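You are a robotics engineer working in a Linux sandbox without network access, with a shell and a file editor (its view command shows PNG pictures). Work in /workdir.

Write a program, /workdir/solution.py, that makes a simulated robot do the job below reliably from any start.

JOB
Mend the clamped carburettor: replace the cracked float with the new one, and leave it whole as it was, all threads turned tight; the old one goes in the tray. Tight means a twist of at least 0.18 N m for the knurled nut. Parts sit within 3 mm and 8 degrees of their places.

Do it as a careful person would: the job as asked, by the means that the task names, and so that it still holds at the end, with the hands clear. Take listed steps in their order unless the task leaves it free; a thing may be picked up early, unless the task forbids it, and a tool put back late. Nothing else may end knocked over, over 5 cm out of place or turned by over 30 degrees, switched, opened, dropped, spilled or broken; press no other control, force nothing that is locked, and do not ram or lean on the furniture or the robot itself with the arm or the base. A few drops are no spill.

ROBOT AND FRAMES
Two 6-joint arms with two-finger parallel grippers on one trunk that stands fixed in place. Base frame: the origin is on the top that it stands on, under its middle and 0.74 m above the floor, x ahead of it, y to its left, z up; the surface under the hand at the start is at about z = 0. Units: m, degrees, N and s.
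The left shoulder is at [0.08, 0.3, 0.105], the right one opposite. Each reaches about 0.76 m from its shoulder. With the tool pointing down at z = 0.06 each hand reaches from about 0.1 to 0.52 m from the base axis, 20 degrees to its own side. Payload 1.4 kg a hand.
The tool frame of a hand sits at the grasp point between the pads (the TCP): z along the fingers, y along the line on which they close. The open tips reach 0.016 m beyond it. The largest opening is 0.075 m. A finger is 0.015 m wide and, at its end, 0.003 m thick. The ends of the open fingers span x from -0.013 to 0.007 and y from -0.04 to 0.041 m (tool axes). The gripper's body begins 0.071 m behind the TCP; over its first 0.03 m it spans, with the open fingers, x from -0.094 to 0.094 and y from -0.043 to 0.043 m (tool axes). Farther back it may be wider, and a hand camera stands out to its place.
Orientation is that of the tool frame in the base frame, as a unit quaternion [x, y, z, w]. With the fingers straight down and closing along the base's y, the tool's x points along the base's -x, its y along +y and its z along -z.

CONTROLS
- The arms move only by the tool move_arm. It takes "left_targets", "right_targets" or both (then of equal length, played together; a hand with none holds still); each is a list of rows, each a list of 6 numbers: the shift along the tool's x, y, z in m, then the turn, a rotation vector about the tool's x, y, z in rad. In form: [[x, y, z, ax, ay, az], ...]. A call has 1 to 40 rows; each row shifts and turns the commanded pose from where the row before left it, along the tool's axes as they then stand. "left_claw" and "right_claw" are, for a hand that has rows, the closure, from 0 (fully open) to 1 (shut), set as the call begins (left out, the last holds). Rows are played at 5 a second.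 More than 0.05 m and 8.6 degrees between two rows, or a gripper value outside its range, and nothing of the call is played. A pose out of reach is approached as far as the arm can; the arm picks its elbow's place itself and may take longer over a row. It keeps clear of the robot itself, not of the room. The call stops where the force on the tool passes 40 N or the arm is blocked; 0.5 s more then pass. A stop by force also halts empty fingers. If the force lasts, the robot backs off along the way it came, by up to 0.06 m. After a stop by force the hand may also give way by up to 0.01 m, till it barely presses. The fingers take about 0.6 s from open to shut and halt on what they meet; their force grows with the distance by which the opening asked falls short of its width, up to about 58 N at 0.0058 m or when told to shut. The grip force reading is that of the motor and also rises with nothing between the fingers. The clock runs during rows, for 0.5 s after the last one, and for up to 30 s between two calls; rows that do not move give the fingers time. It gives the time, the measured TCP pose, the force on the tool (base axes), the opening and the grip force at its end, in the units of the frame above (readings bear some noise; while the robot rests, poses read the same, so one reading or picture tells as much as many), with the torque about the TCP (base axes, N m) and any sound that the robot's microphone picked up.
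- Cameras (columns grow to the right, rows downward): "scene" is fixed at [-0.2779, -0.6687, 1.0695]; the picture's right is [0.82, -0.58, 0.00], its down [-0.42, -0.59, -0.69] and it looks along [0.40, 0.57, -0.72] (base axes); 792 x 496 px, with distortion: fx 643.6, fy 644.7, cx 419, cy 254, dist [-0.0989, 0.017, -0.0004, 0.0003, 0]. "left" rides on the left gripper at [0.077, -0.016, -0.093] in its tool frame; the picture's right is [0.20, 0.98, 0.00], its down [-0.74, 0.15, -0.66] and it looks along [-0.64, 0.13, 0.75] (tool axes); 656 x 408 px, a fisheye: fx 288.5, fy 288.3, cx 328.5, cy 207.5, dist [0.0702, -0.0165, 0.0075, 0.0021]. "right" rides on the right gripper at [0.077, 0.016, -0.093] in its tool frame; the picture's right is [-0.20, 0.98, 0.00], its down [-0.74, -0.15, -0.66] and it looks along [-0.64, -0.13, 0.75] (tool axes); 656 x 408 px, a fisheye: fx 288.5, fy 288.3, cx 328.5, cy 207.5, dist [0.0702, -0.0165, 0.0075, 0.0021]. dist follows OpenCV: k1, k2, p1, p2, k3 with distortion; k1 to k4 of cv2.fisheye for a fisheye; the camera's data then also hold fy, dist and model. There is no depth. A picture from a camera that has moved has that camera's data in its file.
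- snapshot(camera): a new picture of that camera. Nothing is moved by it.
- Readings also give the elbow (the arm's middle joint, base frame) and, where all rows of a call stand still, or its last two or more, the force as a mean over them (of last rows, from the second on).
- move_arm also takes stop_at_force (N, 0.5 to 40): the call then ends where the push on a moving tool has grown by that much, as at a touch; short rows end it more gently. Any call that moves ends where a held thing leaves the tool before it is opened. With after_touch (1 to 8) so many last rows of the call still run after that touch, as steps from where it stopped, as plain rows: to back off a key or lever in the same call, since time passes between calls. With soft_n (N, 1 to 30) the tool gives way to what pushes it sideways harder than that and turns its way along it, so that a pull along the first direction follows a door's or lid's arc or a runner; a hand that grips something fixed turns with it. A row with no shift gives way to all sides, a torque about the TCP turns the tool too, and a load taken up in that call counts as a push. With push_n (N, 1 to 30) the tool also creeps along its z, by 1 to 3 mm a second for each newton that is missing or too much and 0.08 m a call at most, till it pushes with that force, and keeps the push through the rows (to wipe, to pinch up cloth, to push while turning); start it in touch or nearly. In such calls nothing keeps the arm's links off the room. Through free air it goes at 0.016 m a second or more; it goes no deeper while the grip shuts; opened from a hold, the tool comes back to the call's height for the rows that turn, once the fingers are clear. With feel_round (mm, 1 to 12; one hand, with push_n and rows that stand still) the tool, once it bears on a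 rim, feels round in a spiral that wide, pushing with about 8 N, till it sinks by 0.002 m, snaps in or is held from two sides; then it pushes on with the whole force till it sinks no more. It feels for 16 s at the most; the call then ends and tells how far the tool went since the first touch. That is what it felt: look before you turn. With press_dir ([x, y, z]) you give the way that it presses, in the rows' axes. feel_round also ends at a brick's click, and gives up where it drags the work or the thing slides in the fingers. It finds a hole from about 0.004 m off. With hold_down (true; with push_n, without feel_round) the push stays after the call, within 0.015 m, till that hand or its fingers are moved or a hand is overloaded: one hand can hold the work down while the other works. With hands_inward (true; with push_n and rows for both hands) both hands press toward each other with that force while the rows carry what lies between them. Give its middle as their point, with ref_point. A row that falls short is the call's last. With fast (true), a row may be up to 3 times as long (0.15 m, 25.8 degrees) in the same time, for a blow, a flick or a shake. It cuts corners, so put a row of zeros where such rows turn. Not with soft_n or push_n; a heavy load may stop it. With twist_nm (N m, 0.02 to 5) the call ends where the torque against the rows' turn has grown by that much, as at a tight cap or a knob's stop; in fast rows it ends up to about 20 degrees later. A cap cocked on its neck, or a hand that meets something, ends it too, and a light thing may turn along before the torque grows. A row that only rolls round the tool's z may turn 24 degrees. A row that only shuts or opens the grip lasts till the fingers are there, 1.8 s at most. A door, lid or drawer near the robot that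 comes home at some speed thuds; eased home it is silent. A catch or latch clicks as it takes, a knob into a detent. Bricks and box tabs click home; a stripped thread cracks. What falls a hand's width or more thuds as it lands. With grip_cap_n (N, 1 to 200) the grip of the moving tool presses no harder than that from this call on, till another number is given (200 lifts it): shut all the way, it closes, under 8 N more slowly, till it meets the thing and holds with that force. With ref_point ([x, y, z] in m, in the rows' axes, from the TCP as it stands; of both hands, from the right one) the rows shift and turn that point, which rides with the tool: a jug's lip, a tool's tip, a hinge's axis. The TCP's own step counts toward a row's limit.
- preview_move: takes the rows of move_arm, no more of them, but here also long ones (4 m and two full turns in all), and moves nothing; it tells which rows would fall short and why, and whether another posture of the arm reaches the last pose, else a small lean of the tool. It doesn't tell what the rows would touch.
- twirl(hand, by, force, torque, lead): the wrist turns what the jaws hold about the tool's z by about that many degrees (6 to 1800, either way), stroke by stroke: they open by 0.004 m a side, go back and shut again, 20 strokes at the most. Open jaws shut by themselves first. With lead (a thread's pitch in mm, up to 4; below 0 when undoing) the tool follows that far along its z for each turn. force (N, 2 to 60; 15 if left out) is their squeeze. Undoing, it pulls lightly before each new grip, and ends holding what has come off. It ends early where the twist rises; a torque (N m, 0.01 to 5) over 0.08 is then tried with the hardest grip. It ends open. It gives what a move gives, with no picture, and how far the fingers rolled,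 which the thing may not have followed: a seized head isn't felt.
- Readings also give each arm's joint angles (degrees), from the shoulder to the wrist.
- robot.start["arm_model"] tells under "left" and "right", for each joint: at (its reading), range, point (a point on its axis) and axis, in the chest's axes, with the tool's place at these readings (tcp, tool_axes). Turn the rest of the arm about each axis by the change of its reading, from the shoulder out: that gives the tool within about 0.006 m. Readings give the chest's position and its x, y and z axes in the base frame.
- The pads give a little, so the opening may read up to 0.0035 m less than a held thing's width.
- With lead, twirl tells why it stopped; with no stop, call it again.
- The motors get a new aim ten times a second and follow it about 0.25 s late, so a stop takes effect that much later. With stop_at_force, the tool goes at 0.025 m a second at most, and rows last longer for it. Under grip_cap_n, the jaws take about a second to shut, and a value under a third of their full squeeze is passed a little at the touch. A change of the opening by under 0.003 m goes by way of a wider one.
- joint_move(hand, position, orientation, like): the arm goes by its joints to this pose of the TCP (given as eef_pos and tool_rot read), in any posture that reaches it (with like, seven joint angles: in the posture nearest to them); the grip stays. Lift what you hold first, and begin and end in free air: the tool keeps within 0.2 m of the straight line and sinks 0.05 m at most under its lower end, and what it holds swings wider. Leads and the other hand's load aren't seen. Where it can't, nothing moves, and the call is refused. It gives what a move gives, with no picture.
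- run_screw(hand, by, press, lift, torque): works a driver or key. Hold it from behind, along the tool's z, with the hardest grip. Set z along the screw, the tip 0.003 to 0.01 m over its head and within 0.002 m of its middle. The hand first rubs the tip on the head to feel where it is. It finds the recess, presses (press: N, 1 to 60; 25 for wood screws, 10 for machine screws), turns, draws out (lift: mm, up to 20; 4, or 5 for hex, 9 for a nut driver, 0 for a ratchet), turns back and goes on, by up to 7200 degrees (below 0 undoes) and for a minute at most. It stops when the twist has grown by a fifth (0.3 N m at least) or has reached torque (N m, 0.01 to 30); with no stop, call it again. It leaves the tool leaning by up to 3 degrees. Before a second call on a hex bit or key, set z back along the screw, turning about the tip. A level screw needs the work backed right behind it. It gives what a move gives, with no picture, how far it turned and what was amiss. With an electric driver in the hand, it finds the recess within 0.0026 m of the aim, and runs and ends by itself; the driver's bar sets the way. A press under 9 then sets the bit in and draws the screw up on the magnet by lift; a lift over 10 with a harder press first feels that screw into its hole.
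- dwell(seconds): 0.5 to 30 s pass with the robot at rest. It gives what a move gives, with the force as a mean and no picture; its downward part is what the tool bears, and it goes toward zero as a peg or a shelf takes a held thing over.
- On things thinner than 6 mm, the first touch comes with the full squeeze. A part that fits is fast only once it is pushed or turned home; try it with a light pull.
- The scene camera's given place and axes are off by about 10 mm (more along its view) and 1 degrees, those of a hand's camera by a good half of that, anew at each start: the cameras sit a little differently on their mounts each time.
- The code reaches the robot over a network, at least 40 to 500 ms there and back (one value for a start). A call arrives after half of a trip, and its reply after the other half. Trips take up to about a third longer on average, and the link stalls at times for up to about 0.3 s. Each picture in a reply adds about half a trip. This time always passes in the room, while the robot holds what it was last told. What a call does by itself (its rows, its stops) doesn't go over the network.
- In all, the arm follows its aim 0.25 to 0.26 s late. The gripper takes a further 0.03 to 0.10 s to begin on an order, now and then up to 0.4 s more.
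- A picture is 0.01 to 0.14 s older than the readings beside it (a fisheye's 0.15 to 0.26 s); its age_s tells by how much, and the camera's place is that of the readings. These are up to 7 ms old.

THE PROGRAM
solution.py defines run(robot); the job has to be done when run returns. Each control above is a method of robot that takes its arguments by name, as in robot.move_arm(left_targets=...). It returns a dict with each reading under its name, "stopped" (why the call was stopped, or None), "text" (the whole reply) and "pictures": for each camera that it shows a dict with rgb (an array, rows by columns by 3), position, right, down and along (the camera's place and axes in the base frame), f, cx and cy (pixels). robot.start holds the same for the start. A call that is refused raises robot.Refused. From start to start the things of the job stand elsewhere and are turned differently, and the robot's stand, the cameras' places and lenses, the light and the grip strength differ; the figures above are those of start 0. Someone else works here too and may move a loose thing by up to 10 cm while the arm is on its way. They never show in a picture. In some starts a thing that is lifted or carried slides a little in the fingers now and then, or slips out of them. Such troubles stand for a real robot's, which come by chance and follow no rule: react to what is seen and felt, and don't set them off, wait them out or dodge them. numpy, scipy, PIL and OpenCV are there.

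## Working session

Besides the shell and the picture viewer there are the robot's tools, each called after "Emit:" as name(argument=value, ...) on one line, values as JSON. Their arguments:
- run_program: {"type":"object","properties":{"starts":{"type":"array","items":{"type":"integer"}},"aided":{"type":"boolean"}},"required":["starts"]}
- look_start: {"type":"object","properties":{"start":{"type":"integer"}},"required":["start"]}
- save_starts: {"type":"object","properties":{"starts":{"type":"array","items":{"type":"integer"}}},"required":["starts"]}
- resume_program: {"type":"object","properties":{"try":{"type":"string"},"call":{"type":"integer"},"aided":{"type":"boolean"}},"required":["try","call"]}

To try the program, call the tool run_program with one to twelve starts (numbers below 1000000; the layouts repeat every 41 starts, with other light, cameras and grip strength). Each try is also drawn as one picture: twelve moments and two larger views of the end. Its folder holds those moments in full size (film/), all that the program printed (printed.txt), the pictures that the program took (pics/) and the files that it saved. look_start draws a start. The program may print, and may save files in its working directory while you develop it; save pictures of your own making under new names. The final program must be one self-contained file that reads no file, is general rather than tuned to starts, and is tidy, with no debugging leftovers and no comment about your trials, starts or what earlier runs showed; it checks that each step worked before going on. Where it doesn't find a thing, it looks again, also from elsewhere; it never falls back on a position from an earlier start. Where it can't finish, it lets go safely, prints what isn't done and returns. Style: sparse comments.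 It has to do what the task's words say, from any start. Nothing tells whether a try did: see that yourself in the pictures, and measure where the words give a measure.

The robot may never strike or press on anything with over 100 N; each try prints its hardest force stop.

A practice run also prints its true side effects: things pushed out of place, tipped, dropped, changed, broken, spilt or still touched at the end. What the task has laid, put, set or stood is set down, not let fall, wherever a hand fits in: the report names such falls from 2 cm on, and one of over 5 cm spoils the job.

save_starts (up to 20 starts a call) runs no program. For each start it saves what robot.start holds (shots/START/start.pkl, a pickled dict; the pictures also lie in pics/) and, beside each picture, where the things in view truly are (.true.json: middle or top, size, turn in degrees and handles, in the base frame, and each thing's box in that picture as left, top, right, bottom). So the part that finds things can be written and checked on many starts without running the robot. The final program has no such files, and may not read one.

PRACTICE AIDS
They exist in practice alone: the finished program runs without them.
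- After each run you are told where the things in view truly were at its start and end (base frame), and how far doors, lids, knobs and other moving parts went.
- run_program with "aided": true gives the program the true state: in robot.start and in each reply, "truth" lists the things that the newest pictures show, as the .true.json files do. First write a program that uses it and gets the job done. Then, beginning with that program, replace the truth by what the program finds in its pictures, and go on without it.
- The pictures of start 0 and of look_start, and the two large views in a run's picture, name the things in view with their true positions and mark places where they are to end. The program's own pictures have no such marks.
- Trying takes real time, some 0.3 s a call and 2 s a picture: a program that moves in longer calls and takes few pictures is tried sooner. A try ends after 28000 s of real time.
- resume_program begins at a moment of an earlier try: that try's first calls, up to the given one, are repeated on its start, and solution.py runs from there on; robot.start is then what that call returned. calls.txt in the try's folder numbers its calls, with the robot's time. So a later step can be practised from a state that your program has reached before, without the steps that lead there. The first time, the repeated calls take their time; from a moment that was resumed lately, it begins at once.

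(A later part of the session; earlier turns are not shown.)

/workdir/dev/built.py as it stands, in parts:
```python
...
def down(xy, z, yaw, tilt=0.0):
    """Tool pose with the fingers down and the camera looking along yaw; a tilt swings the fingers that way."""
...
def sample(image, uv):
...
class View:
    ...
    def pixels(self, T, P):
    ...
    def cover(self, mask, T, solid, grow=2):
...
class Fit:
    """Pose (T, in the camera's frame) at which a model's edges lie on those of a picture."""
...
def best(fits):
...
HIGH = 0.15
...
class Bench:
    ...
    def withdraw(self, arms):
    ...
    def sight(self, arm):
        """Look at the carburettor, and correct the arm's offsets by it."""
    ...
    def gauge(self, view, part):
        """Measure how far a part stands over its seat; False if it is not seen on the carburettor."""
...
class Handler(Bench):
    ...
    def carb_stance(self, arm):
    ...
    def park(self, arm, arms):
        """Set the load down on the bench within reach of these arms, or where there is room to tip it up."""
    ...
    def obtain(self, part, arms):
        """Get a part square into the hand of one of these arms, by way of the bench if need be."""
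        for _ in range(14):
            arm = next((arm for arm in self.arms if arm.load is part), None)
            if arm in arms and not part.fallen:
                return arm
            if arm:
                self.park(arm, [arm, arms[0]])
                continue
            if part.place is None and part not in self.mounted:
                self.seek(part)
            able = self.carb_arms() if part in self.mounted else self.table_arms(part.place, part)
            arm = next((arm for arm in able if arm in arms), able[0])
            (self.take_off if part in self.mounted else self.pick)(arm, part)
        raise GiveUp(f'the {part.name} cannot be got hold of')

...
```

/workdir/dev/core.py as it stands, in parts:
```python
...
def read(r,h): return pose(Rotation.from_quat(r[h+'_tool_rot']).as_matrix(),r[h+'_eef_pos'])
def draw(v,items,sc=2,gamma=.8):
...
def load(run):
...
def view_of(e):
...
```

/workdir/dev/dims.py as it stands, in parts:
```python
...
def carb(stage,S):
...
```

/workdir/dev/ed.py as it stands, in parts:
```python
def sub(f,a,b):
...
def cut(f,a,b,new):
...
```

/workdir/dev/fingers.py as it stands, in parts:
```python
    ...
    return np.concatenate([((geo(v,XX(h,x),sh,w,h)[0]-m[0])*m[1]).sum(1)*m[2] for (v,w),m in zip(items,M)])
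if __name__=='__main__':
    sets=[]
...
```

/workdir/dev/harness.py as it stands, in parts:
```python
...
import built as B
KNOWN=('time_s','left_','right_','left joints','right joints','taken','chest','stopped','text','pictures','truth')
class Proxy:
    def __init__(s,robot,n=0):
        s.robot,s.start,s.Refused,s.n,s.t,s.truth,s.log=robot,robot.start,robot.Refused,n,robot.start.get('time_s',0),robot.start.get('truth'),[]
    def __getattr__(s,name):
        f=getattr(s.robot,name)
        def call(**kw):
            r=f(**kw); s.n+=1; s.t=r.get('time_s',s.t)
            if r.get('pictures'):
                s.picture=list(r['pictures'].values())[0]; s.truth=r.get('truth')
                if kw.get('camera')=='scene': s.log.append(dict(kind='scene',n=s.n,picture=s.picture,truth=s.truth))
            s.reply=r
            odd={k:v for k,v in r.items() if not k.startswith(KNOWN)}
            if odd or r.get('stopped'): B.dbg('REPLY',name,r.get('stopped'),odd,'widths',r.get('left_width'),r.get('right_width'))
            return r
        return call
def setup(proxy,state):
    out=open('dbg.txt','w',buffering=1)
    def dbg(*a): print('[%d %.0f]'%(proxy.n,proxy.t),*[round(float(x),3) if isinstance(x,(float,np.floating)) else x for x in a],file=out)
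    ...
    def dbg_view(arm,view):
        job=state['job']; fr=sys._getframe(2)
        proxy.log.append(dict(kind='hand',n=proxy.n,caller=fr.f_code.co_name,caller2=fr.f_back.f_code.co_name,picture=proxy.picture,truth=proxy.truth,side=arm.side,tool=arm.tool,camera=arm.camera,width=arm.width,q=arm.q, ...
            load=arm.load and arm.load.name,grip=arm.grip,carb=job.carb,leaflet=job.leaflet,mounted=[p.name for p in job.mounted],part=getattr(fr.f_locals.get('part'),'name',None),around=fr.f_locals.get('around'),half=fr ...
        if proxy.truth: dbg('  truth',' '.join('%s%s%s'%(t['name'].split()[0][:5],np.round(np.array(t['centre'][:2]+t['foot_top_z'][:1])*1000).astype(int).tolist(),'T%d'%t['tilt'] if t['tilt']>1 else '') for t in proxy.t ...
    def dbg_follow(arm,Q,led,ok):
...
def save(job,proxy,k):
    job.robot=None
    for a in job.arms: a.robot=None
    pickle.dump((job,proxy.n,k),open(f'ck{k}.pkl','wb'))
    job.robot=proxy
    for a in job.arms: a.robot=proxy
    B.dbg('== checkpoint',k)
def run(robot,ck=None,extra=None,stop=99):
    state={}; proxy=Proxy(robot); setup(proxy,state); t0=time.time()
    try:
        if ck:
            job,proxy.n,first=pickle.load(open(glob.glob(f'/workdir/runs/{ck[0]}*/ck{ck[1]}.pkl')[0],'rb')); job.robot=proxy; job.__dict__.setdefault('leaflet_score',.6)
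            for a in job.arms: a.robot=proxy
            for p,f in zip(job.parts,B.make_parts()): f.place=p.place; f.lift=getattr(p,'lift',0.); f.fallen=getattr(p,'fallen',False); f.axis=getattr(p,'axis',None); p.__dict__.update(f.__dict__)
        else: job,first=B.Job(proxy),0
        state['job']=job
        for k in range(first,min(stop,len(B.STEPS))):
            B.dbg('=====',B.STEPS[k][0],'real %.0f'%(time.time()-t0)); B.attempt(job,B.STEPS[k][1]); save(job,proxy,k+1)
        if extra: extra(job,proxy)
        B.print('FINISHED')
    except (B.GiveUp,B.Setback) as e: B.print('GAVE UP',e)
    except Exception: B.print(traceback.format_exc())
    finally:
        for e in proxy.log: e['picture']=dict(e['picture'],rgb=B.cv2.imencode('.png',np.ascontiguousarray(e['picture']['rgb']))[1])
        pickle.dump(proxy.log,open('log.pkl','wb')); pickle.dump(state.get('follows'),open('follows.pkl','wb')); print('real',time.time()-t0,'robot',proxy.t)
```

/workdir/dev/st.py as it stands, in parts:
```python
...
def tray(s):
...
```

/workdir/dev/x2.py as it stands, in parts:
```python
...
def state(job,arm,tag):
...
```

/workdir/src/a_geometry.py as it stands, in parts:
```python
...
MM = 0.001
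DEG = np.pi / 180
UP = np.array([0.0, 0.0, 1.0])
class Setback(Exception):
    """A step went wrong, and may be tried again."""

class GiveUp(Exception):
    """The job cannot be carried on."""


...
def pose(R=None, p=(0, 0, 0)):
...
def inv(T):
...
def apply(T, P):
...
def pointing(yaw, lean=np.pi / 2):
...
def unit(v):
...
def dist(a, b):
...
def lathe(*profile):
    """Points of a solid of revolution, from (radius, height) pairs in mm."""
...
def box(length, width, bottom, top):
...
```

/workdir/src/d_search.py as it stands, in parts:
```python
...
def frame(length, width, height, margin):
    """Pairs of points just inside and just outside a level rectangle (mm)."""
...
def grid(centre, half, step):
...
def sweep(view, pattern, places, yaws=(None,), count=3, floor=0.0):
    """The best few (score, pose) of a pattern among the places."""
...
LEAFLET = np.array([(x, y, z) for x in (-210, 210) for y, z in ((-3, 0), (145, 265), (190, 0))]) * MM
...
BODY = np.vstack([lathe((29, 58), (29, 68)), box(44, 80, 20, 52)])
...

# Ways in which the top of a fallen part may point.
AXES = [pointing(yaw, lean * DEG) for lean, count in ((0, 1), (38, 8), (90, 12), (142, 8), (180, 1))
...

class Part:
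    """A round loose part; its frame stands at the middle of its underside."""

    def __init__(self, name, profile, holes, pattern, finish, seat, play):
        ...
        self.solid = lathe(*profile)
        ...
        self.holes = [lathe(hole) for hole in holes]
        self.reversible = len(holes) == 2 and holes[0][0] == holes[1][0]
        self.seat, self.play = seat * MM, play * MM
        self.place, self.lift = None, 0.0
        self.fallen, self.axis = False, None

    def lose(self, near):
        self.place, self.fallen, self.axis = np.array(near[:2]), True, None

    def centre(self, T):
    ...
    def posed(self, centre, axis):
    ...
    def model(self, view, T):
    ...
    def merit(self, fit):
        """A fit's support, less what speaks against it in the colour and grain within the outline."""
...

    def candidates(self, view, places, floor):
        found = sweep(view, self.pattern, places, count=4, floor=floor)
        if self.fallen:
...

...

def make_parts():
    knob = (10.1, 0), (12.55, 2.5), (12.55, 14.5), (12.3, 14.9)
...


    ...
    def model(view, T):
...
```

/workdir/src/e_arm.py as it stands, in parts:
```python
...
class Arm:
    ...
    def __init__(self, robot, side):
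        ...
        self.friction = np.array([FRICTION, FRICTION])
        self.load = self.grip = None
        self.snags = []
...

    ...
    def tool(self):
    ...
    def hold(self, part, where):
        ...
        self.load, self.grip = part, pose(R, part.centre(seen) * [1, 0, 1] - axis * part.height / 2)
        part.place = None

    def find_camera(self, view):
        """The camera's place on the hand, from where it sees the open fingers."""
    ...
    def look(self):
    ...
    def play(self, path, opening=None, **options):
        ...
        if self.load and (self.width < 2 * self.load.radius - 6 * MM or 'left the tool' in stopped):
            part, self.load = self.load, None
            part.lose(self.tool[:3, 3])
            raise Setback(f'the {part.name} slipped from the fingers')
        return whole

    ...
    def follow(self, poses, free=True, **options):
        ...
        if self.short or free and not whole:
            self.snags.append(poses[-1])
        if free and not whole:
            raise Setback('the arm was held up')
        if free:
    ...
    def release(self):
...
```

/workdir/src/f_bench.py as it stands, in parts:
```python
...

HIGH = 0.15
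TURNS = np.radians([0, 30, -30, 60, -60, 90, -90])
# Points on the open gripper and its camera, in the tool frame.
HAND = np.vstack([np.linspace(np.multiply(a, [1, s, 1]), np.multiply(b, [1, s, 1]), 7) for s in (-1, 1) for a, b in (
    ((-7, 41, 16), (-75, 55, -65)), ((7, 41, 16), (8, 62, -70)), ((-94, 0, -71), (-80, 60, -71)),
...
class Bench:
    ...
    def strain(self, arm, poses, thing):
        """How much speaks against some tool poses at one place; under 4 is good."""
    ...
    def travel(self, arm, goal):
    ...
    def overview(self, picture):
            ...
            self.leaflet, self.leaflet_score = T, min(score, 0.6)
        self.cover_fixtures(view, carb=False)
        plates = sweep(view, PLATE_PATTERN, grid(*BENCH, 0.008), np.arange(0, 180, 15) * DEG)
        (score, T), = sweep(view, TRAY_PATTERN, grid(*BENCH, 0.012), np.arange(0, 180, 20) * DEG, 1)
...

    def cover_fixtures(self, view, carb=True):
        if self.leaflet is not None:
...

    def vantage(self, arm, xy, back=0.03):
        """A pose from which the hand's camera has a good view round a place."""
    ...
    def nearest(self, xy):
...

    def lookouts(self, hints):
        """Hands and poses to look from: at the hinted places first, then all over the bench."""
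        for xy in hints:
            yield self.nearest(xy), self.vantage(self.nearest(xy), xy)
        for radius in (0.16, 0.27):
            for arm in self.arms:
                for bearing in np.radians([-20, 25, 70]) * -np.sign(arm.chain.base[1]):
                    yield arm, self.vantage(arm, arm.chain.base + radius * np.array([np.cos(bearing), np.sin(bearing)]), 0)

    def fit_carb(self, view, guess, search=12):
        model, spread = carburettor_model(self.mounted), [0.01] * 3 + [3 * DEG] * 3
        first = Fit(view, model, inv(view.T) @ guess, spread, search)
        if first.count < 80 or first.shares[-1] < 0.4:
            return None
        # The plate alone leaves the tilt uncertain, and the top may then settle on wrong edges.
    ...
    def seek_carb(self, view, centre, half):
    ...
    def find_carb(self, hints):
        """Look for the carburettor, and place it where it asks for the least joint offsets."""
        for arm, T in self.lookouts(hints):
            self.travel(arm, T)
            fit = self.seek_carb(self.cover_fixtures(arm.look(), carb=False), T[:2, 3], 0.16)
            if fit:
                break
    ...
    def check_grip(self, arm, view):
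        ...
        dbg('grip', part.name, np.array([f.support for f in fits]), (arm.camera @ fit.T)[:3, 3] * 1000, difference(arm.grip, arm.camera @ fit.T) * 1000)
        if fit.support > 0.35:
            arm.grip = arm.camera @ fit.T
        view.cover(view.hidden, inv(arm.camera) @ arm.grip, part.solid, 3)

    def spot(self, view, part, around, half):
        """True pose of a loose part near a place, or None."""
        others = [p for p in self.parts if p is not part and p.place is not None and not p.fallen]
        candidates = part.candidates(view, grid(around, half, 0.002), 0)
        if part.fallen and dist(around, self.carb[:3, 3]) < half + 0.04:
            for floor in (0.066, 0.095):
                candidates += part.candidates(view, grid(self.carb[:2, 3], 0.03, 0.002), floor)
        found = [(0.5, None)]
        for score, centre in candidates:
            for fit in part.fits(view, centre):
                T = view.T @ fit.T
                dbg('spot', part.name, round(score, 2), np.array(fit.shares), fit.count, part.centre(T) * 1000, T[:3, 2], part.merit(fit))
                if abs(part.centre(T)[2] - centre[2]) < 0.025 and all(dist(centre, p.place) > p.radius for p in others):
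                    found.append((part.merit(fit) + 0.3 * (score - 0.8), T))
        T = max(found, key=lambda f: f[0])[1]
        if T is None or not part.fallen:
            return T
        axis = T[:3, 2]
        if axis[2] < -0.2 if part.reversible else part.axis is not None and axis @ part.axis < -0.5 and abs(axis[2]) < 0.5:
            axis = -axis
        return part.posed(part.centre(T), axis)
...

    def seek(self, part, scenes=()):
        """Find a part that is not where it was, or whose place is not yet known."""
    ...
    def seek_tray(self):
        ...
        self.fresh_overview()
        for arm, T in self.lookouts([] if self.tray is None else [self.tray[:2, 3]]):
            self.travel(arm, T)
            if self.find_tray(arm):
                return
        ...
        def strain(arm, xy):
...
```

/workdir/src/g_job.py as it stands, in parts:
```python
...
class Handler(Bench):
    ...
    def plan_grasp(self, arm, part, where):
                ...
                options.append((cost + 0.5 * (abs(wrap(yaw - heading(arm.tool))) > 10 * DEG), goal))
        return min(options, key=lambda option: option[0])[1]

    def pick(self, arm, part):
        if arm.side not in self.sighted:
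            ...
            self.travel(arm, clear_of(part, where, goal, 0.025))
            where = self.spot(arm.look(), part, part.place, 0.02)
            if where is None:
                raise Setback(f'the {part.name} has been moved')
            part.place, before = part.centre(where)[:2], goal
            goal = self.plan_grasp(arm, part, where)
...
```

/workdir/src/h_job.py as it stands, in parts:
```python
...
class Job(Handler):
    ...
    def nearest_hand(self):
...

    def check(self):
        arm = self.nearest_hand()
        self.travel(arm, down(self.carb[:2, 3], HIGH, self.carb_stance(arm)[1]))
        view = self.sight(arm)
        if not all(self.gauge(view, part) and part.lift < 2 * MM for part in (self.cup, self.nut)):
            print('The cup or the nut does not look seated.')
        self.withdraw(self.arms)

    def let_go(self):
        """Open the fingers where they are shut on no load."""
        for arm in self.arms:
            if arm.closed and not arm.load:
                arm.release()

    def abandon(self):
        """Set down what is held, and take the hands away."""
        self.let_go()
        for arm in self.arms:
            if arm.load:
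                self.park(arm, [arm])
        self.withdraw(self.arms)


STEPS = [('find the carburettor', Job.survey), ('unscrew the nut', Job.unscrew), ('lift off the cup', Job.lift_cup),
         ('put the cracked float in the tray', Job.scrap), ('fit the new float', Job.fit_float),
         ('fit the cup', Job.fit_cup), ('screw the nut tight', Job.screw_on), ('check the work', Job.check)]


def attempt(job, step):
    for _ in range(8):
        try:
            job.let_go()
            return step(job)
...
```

View /tmp/m.png

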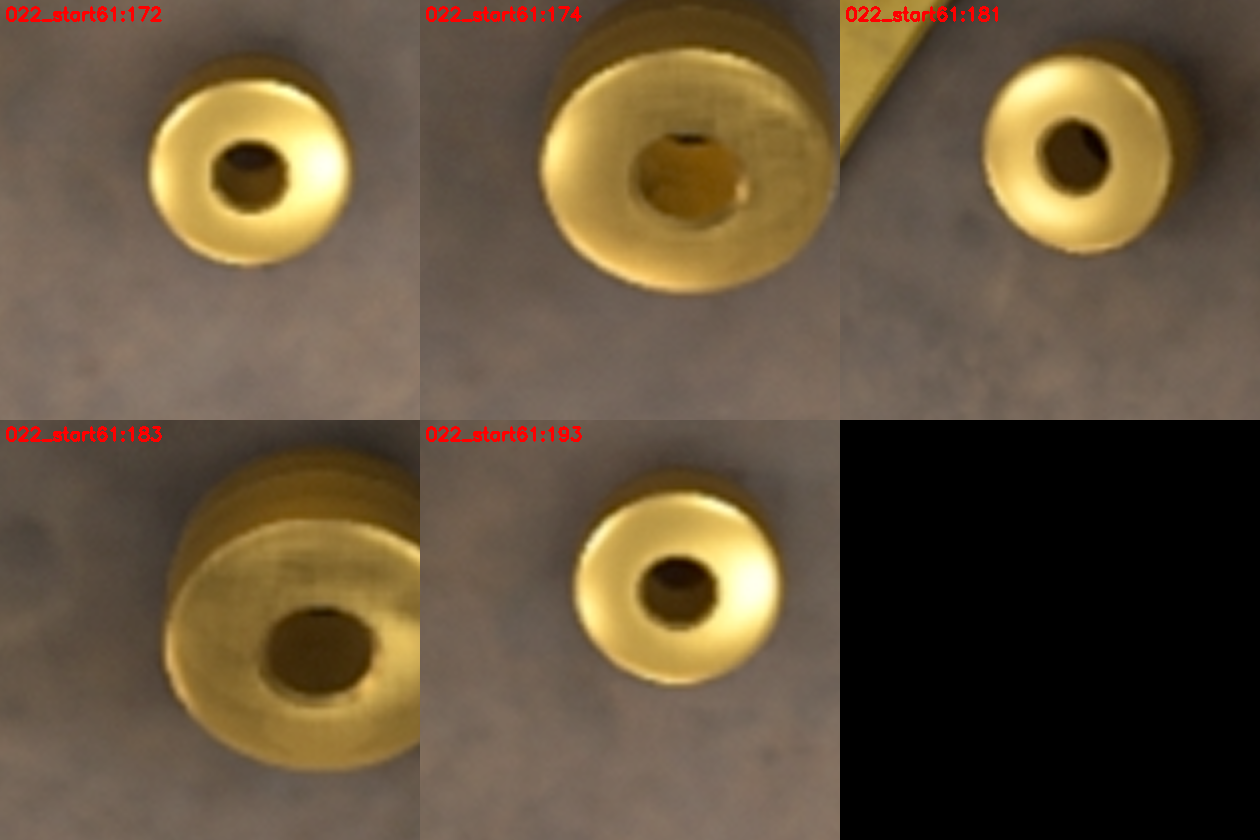

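```bash
cd /workdir/dev; cp -r ../src src_v22; python - <<'EOF'
from ed import *
cut('d_search.py','# Ways in which the top','class Part:','''SIDEWAYS = [pointing(yaw) for yaw in np.arange(0, 360, 30) * DEG]


''')
sub('d_search.py','''        self.reversible = len(holes) == 2 and holes[0][0] == holes[1][0]
''','''        self.blind = len(holes) == 1
        self.reversible = not self.blind and holes[0][0] == holes[1][0]
''')
sub('d_search.py','''        self.fallen, self.axis = False, None

    def lose(self, near):
        self.place, self.fallen, self.axis = np.array(near[:2]), True, None
''','''        self.fallen, self.axis, self.duds = False, None, []

    def lose(self, near):
        self.place, self.fallen, self.axis, self.duds = np.array(near[:2]), True, None, []
''')
cut('d_search.py','    def candidates(self','def make_parts','''    def candidates(self, view, places):
        found = sweep(view, self.pattern, places, count=4)
        if self.fallen:
            channel, full = self.pattern[0][:2]
            side = [(channel, full, 1, frame(self.height / MM, 2 * self.radius / MM, self.radius / MM, 4))]
            found += sweep(view, side, places[::2], np.arange(0, 180, 30) * DEG)
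        return [(score, T[:3, 3] + UP * self.height / 2) for score, T in found if score > (0.3 if self.fallen else 0.4)]

    def fit(self, view, centre, axis, *options):
        standing, lying = [0.02, 0.02, 0.006, 0.7 * DEG, 0.7 * DEG], [0.006, 0.02, 0.02, 10 * DEG, 1.5 * DEG]
        spread = (standing if abs(axis[2]) > 0.5 else lying) + [1e-4]
        return Fit(view, self.model, inv(view.T) @ self.posed(centre, axis), spread, *options)

    def fits(self, view, centre):
        """Fits of the part round a likely centre: upright, or also upside down and on its side once it has fallen."""
        ray = centre - view.T[:3, 3]
        ray, starts = ray / ray[2], [(centre, UP)]
        if self.fallen:
            lying = centre + ray * (self.radius - self.height / 2)
            sides = sorted(SIDEWAYS, key=lambda axis: -self.fit(view, lying, axis, 9, ()).contrast)
            starts += [(centre, -UP)] + [(lying, axis) for axis in sides[:4]]
        for start, axis in starts:
            yield best(self.fit(view, start + ray * z * MM, axis, 7 if self.fallen else 4) for z in (0, 6, -6, 12, -12))

    def top(self, view, T):
        """Which way the top of a fitted part points; only its dark hole tells the ends of a blind nut apart."""
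        axis, centre = T[:3, 2], self.centre(T)
        if self.reversible:
            return axis * np.sign(axis @ (UP if self.axis is None or abs(axis[2]) > 0.5 else self.axis))
        if self.blind:
            axis = axis * np.sign(axis @ (view.T[:3, 3] - centre))
            face = inv(view.T) @ self.posed(centre, axis) @ pose(None, UP * self.height)
            core, rim = (np.median(sample(view.channels['light'], view.pixels(face, lathe((a, 0), (b, 0)))[None]))
                         for a, b in ((1, 2.5), (6.5, 8.5)))
            dbg('hole', core / rim, axis @ unit(view.T[:3, 3] - centre))
            return -axis if core < 0.6 * rim else axis
        return axis


''')
cut('f_bench.py','    def spot(self','    def seek(self','''    def spot(self, view, part, around, half):
        """True pose of a loose part near a place, or None."""
        others = [p for p in self.parts if p is not part and p.place is not None and not p.fallen]
        found = [(0.5, None)]
        for score, centre in part.candidates(view, grid(around, half, 0.002)):
            if any(dist(centre, p.place) < p.radius + part.radius / 2 for p in others):
                continue
            score -= 0.4 * sum(dist(centre, xy) < 0.02 for xy in part.duds)
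            for fit in part.fits(view, centre):
                T = view.T @ fit.T
                dbg('spot', part.name, round(score, 2), np.array(fit.shares), fit.count, part.centre(T) * 1000, T[:3, 2], part.merit(fit))
                if abs(apply(T, part.solid)[:, 2].min()) < 0.025:
                    found.append((part.merit(fit) + 0.3 * (score - 0.8) - 0.05 * (abs(T[2, 2]) < 0.5), T))
        T = max(found, key=lambda f: f[0])[1]
        return part.posed(part.centre(T), part.top(view, T)) if T is not None and part.fallen else T

    def scan(self, arm, part, around, half):
        return self.spot(self.cover_fixtures(arm.look(), plate=not part.fallen), part, around, half)

''')
cut('f_bench.py','    def cover_fixtures(self','    def vantage','''    def cover_leaflet(self, view):
        if self.leaflet is not None:
            view.cover(view.hidden, inv(view.T) @ self.leaflet @ pose(None, [0, 0.015, 0]), LEAFLET, 0)
        return view

    def cover_fixtures(self, view, plate=True):
        solids = [lathe((28, 0), (28, 66)), BODY, lathe((9, 66), (9, 108))]
        solids += [part.solid + UP * part.seat for part in self.mounted] + [box(116, 96, 0, 8)] * plate
        for solid in solids:
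            view.cover(view.hidden, inv(view.T) @ self.carb, solid, 0)
        return self.cover_leaflet(view)

''')
sub('f_bench.py','self.cover_fixtures(view, carb=False)\n','self.cover_leaflet(view)\n')
sub('f_bench.py','self.cover_fixtures(arm.look(), carb=False)','self.cover_leaflet(arm.look())')
cut('f_bench.py','    def lookouts(self','    def fit_carb','''    def lookouts(self, hints):
        """Bring a hand to one place after another to look from: over the hints first, then all over the bench."""
        posts = [(self.nearest(xy), xy, 0.03) for xy in hints]
        posts += [(arm, arm.chain.base + radius * pointing(-np.sign(arm.chain.base[1]) * bearing * DEG)[:2], 0)
                  for radius, bearings in ((0.16, (-20, 25, 70)), (0.27, (-20, 25, 70)), (0.2, (-65, 100)))
                  for arm in self.arms for bearing in bearings]
        for arm, xy, back in posts:
            try:
                self.travel(arm, self.vantage(arm, xy, back))
            except Blocked:
                continue
            yield arm

''')
sub('f_bench.py','''        for arm, T in self.lookouts(hints):
            self.travel(arm, T)
            fit = self.seek_carb(self.cover_leaflet(arm.look()), T[:2, 3], 0.16)
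''','''        for arm in self.lookouts(hints):
            fit = self.seek_carb(self.cover_leaflet(arm.look()), arm.tool[:2, 3], 0.16)
''')
sub('f_bench.py','''        for arm, T in self.lookouts(hints):
            self.travel(arm, T)
            found = self.scan(arm, part, T[:2, 3], 0.18)
''','''        for arm in self.lookouts(hints):
            found = self.scan(arm, part, arm.tool[:2, 3], 0.18)
''')
sub('f_bench.py','''        for arm, T in self.lookouts([] if self.tray is None else [self.tray[:2, 3]]):
            self.travel(arm, T)
''','''        for arm in self.lookouts([] if self.tray is None else [self.tray[:2, 3]]):
''')
sub('a_geometry.py','''class GiveUp(''','''class Blocked(Setback):
    """An arm did not get where it was sent."""


class GiveUp(''')
sub('e_arm.py',"raise Setback('the arm was held up')","raise Blocked('the arm was held up')")
sub('e_arm.py','''self.snags.append(poses[-1])''','''self.snags += poses[-1:]''')
sub('f_bench.py','''        if fit.support > 0.35:
            arm.grip = arm.camera @ fit.T
''','''        if fit.support > 0.35:
            arm.grip = arm.camera @ pose(fit.T[:3, :3], fit.T[:3, 3] * NEAR_SCALE)
''')
sub('f_bench.py','''HIGH = 0.15
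''','''HIGH = 0.15
# An outline seen from close by lies a little inside the true one, so the part seems farther off than it is.
NEAR_SCALE = 0.99
''')
sub('g_job.py','''            where = self.spot(arm.look(), part, part.place, 0.02)
            if where is None:
                raise Setback''','''            where = self.spot(arm.look(), part, part.place, 0.02)
            if where is None:
                part.duds.append(part.place)
                raise Setback''')
sub('g_job.py','''        return min(options, key=lambda option: option[0])[1]

    def pick''','''        goal = min(options, key=lambda option: option[0])[1]
        if self.strain(arm, [goal], part) > 14:
            raise GiveUp(f'the {part.name} lies where no hand can get at it')
        return goal

    def pick''')
EOF
grep -n "lose(" ../src/*.py; sed -i "s/'taken',/'taken','stops so far',/" harness.py
```

```text
../src/d_search.py:92:    def lose(self, near):
../src/e_arm.py:156:            part.lose(self.tool[:3, 3])
../src/g_job.py:61:        self.mounted.pop().lose(xy)
```

```bash
cd /workdir/dev; python - <<'EOF'
from ed import *
sub('d_search.py','''self.place, self.fallen, self.axis, self.duds = np.array(near[:2]), True, None, []''','''self.place, self.fallen, self.axis = np.array(near[:2]), True, None''')
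sub('e_arm.py','''        part.place = None

''','''        part.place, part.duds = None, []

''')
sub('e_arm.py','self.load = self.grip = None','self.load = self.grip = self.dropped = None')
sub('e_arm.py','''            part, self.load = self.load, None
            part.lose(self.tool[:3, 3])
            raise Setback(f'the {part.name} slipped from the fingers')''','''            self.dropped, self.load = self.load, None
            self.dropped.lose(self.tool[:3, 3])
            raise Setback(f'the {self.dropped.name} slipped from the fingers')''')
cut('h_job.py','    def check(self)','STEPS = ','''    def check(self):
        """Look once more at the carburettor and into the tray."""
        arm = self.nearest_hand()
        self.travel(arm, down(self.carb[:2, 3], HIGH, self.carb_stance(arm)[1]))
        view = self.sight(arm)
        if not all(self.gauge(view, part) and part.lift < 2.5 * MM for part in (self.cup, self.nut)):
            self.travel(arm, self.vantage(arm, self.carb[:2, 3]))
            self.sight(arm)
            raise Setback('the cup or the nut does not look seated')
        self.withdraw(self.arms)

    def take_stock(self):
        """Open the fingers where they are shut on no load. What slipped out over the stud may be back on it."""
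        for arm in self.arms:
            part, arm.dropped = arm.dropped, None
            if part and dist(part.place, self.carb[:3, 3]) < 0.02:
                part.place, part.fallen, part.lift = None, False, 0.0
                self.mounted.append(part)
            if arm.closed and not arm.load:
                arm.release()

    def abandon(self):
        """Set down what is held, and take the hands away."""
        for arm in self.arms:
            if arm.load:
                self.park(arm, [arm])
        self.withdraw(self.arms)


''')
sub('h_job.py','job.let_go()','job.take_stock()')
sub('h_job.py','for _ in range(8):','for _ in range(14):')
s=open('harness.py').read()
s=s.replace('''        def call(**kw):
            r=f(**kw); s.n+=1;''','''        def call(**kw):
            arm=s.slips and name=='move_arm' and [a for a in s.job.arms if a.load and a.side+'_targets' in kw]
            if arm:
                arm=arm[0]; key=arm.side+'_targets'; rows=kw[key]; k=s.slips[0]; s.slips[0]-=len(rows)
                if k<len(rows):
                    slips,s.slips=s.slips[1:],[]
                    if k: call(**{**kw,key:rows[:k]})
                    call(**{key:rows[k:k+3],arm.side+'_claw':1-(arm.width+.012)/.075})
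                    r=call(**{key:[[0]*6],arm.side+'_claw':1}); s.slips=slips
                    B.dbg('#### INJECT',arm.load.name,np.array(r[arm.side+'_eef_pos'])*1000,'carb',s.job.carb[:2,3]*1000,'width',r[arm.side+'_width'])
                    return dict(r,stopped='injected')
            r=f(**kw); s.n+=1;''')
s=s.replace("class Proxy:\n","class Proxy:\n    slips=[]\n")
s=s.replace("def run(robot,ck=None,extra=None,stop=99):","def run(robot,ck=None,extra=None,stop=99,inject=0,seed=0,gap=330):")
s=s.replace("        state['job']=job\n","""        state['job']=proxy.job=job
        if inject: proxy.slips=list(np.random.default_rng(seed+int(robot.start['pictures']['scene']['rgb'].sum())).integers(5,gap,inject))
""")
s=s.replace("part=getattr(fr.f_locals.get('part'),'name',None),","part=getattr(fr.f_locals.get('part'),'name',None),duds={p.name:list(p.duds) for p in job.parts},")
s=s.replace("f.axis=getattr(p,'axis',None);","f.axis=getattr(p,'axis',None); f.duds=getattr(p,'duds',[]);")
s=s.replace("for a in job.arms: a.robot=proxy\n            for p,f","for a in job.arms: a.robot=proxy; a.__dict__.setdefault('dropped',None)\n            for p,f")
open('harness.py','w').write(s)
import pickle,glob
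for f in sorted(glob.glob('../runs/021*/follows.pkl')):
    F=pickle.load(open(f,'rb')); D={}
    for e in F:
        if e['load']: D[e['load']]=D.get(e['load'],0)+len(e['led'])+2
    print(f,D,sum(D.values()))
EOF
cat > t24.py <<'EOF'
from core import *
import sys
# replay spot on logged pictures: t24.py run:call[:part] ...
class B_(Bench):
    def __init__(s): pass
def bench(e):
    b=B_(); b.parts=make_parts(); P={p.name:p for p in b.parts}; b.carb,b.leaflet,b.tray=e['carb'],e['leaflet'],e['tray']; b.mounted=[P[n] for n in e['mounted']]
    for n,p in P.items(): p.place=e['places'][n]; p.fallen,p.axis=e['fallen'][n]; p.duds=e.get('duds',{}).get(n,[])
    return b,P
NAME={'nut':'knurled nut','cup':'float cup'}
def replay(e):
    b,P=bench(e); part=P[e['part']]; v=view_of(e)
    T=b.spot(b.cover_fixtures(v,plate=not part.fallen),part,e['around'],e['half']) if e['caller']=='scan' else b.spot(v,part,part.place,.02)
    t=[t for t in e['truth'] or [] if t['name']==NAME.get(part.name,part.name)]
    return v,part,T,t and t[0]
if __name__=='__main__':
    ims=[]
    for a in sys.argv[1:]:
        run,n=a.split(':'); e=[e for e in load(run) if e['run']==run and e['n']==int(n)][0]
        v,part,T,t=replay(e); print(a,part.name,T is not None and (part.centre(T)*1000,T[:3,2]),t)
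        items=[] if T is None else [(np.vstack([v.pixels(inv(v.T)@T,m[0]) for m in part.model(v,inv(v.T)@T)]),(0,0,255))]
        im=draw(v,items,1); cv2.putText(im,a,(5,20),0,.6,(0,0,255),2); ims.append(im)
    while len(ims)%2: ims.append(ims[0]*0)
    cv2.imwrite('/tmp/m.png',np.vstack([np.hstack(ims[i:i+2]) for i in range(0,len(ims),2)]))
EOF
time python t24.py 022_start61:97 022_start61:114 022_start61:139 022_start61:204 | cut -c1-200 | awk '{ if ($1!="spot" || $NF>0.55) print }'
```

```text
../runs/021_start6/follows.pkl {'nut': 116, 'cup': 115, 'cracked float': 63, 'new float': 50} 344
../runs/021_start61/follows.pkl {'nut': 249, 'cup': 114, 'cracked float': 53, 'new float': 60} 476
spot nut 1.0 [0.86] 51 [23.82 81.14  9.71] [0. 0. 1.] 0.8627450980392157
spot nut 1.0 [0.86 0.45] 71 [23.75 80.99 11.52] [-0. -0. -1.] 0.7464788732394366
spot nut 1.0 [0.7 0.4] 62 [18.05 72.43 -1.53] [ 0.02 -1.    0.  ] 0.6290322580645161
spot nut 1.0 [0.7] 47 [17.54 71.36 -1.22] [ 0.83  0.56 -0.  ] 0.7021276595744681
spot nut 1.0 [0.61 0.88] 65 [22.47 79.54  8.02] [-0.38 -0.93 -0.  ] 0.676923076923077
spot nut 1.0 [0.59] 46 [17.16 69.87 -2.13] [ 0.69  0.72 -0.01] 0.5869565217391305
spot nut 0.72 [0.56] 50 [249.65 216.34  15.59] [-0.  0.  1.] 0.56
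spot nut 0.72 [0.57] 47 [253.1  216.85  13.04] [-0.92  0.4   0.  ] 0.574468085106383
spot nut 0.78 [0.86] 51 [23.85 81.19  9.8 ] [0. 0. 1.] 0.8627450980392157
spot nut 0.78 [0.86 0.45] 71 [23.76 81.01 11.57] [-0. -0. -1.] 0.7464788732394366
spot nut 0.78 [0.68 0.4 ] 62 [18.1  72.5  -1.38] [ 0.02 -1.    0.  ] 0.6129032258064516
spot nut 0.78 [0.59 0.88] 65 [22.5  79.63  8.15] [-0.38 -0.92 -0.  ] 0.6615384615384615
spot nut 0.78 [0.72] 46 [18.39 71.1  -1.29] [ 0.01  1.   -0.  ] 0.717391304347826
spot nut 0.78 [0.68] 47 [18.48 72.86  1.31] [ 0.83  0.56 -0.01] 0.6808510638297872
hole 0.9713727 0.8425808529777548
022_start61:97 nut (array([23.82, 81.14,  9.71]), array([0., 0., 1.])) {'name': 'knurled nut', 'centre': [0.022, 0.059, 0.008], 'size': [0.026, 0.026, 0.015], 'yaw': 23.0, 'tilt': 0, 'foot_top_z': [0.
022_start61:114 nut False []
spot nut 0.55 [0.63] 52 [177.63  79.03  18.93] [-0.49  0.87  0.01] 0.6346153846153846
hole 1.0035101 0.40873486013559907
022_start61:139 nut (array([177.63,  79.03,  18.93]), array([-0.49,  0.87,  0.01])) {'name': 'knurled nut', 'centre': [0.022, 0.059, 0.008], 'size': [0.026, 0.026, 0.015], 'yaw': 23.0, 'tilt': 0, 'foo
spot cup 1.0 [0.81 1.  ] 142 [ 72.67 137.55  11.88] [0. 0. 1.] 0.8450704225352113
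spot cup 1.0 [0.18 0.91] 231 [ 71.92 129.79  -6.92] [ 0.01  0.01 -1.  ] 0.5714285714285714
spot cup 0.83 [0.8 1. ] 142 [ 72.67 137.55  11.87] [0. 0. 1.] 0.8380281690140845
spot cup 0.83 [0.19 0.91] 231 [ 71.87 129.73  -7.05] [ 0.01  0.01 -1.  ] 0.5757575757575758
022_start61:204 cup (array([ 72.67, 137.55,  11.88]), array([0., 0., 1.])) {'name': 'float cup', 'centre': [0.077, 0.121, 0.017], 'size': [0.052, 0.052, 0.034], 'yaw': -99.0, 'tilt': 0, 'foot_top_z': 
real	0m7.154s
user	0m7.119s
sys	0m0.190s
```

```bash
cd /workdir/dev; python - <<'EOF'
from ed import *
sub('g_job.py','part, part.place, 0.02)','part, part.place, 0.03)')
sub('f_bench.py','found = [(0.5, None)]','found = [(0.58 if part.fallen else 0.5, None)]')
EOF
sed -i 's/part.place,.02)/part.place,.03)/' t24.py; cd ..; dev/build.sh ', inject=3, gap=170' ''
```

```text
(no output)
```

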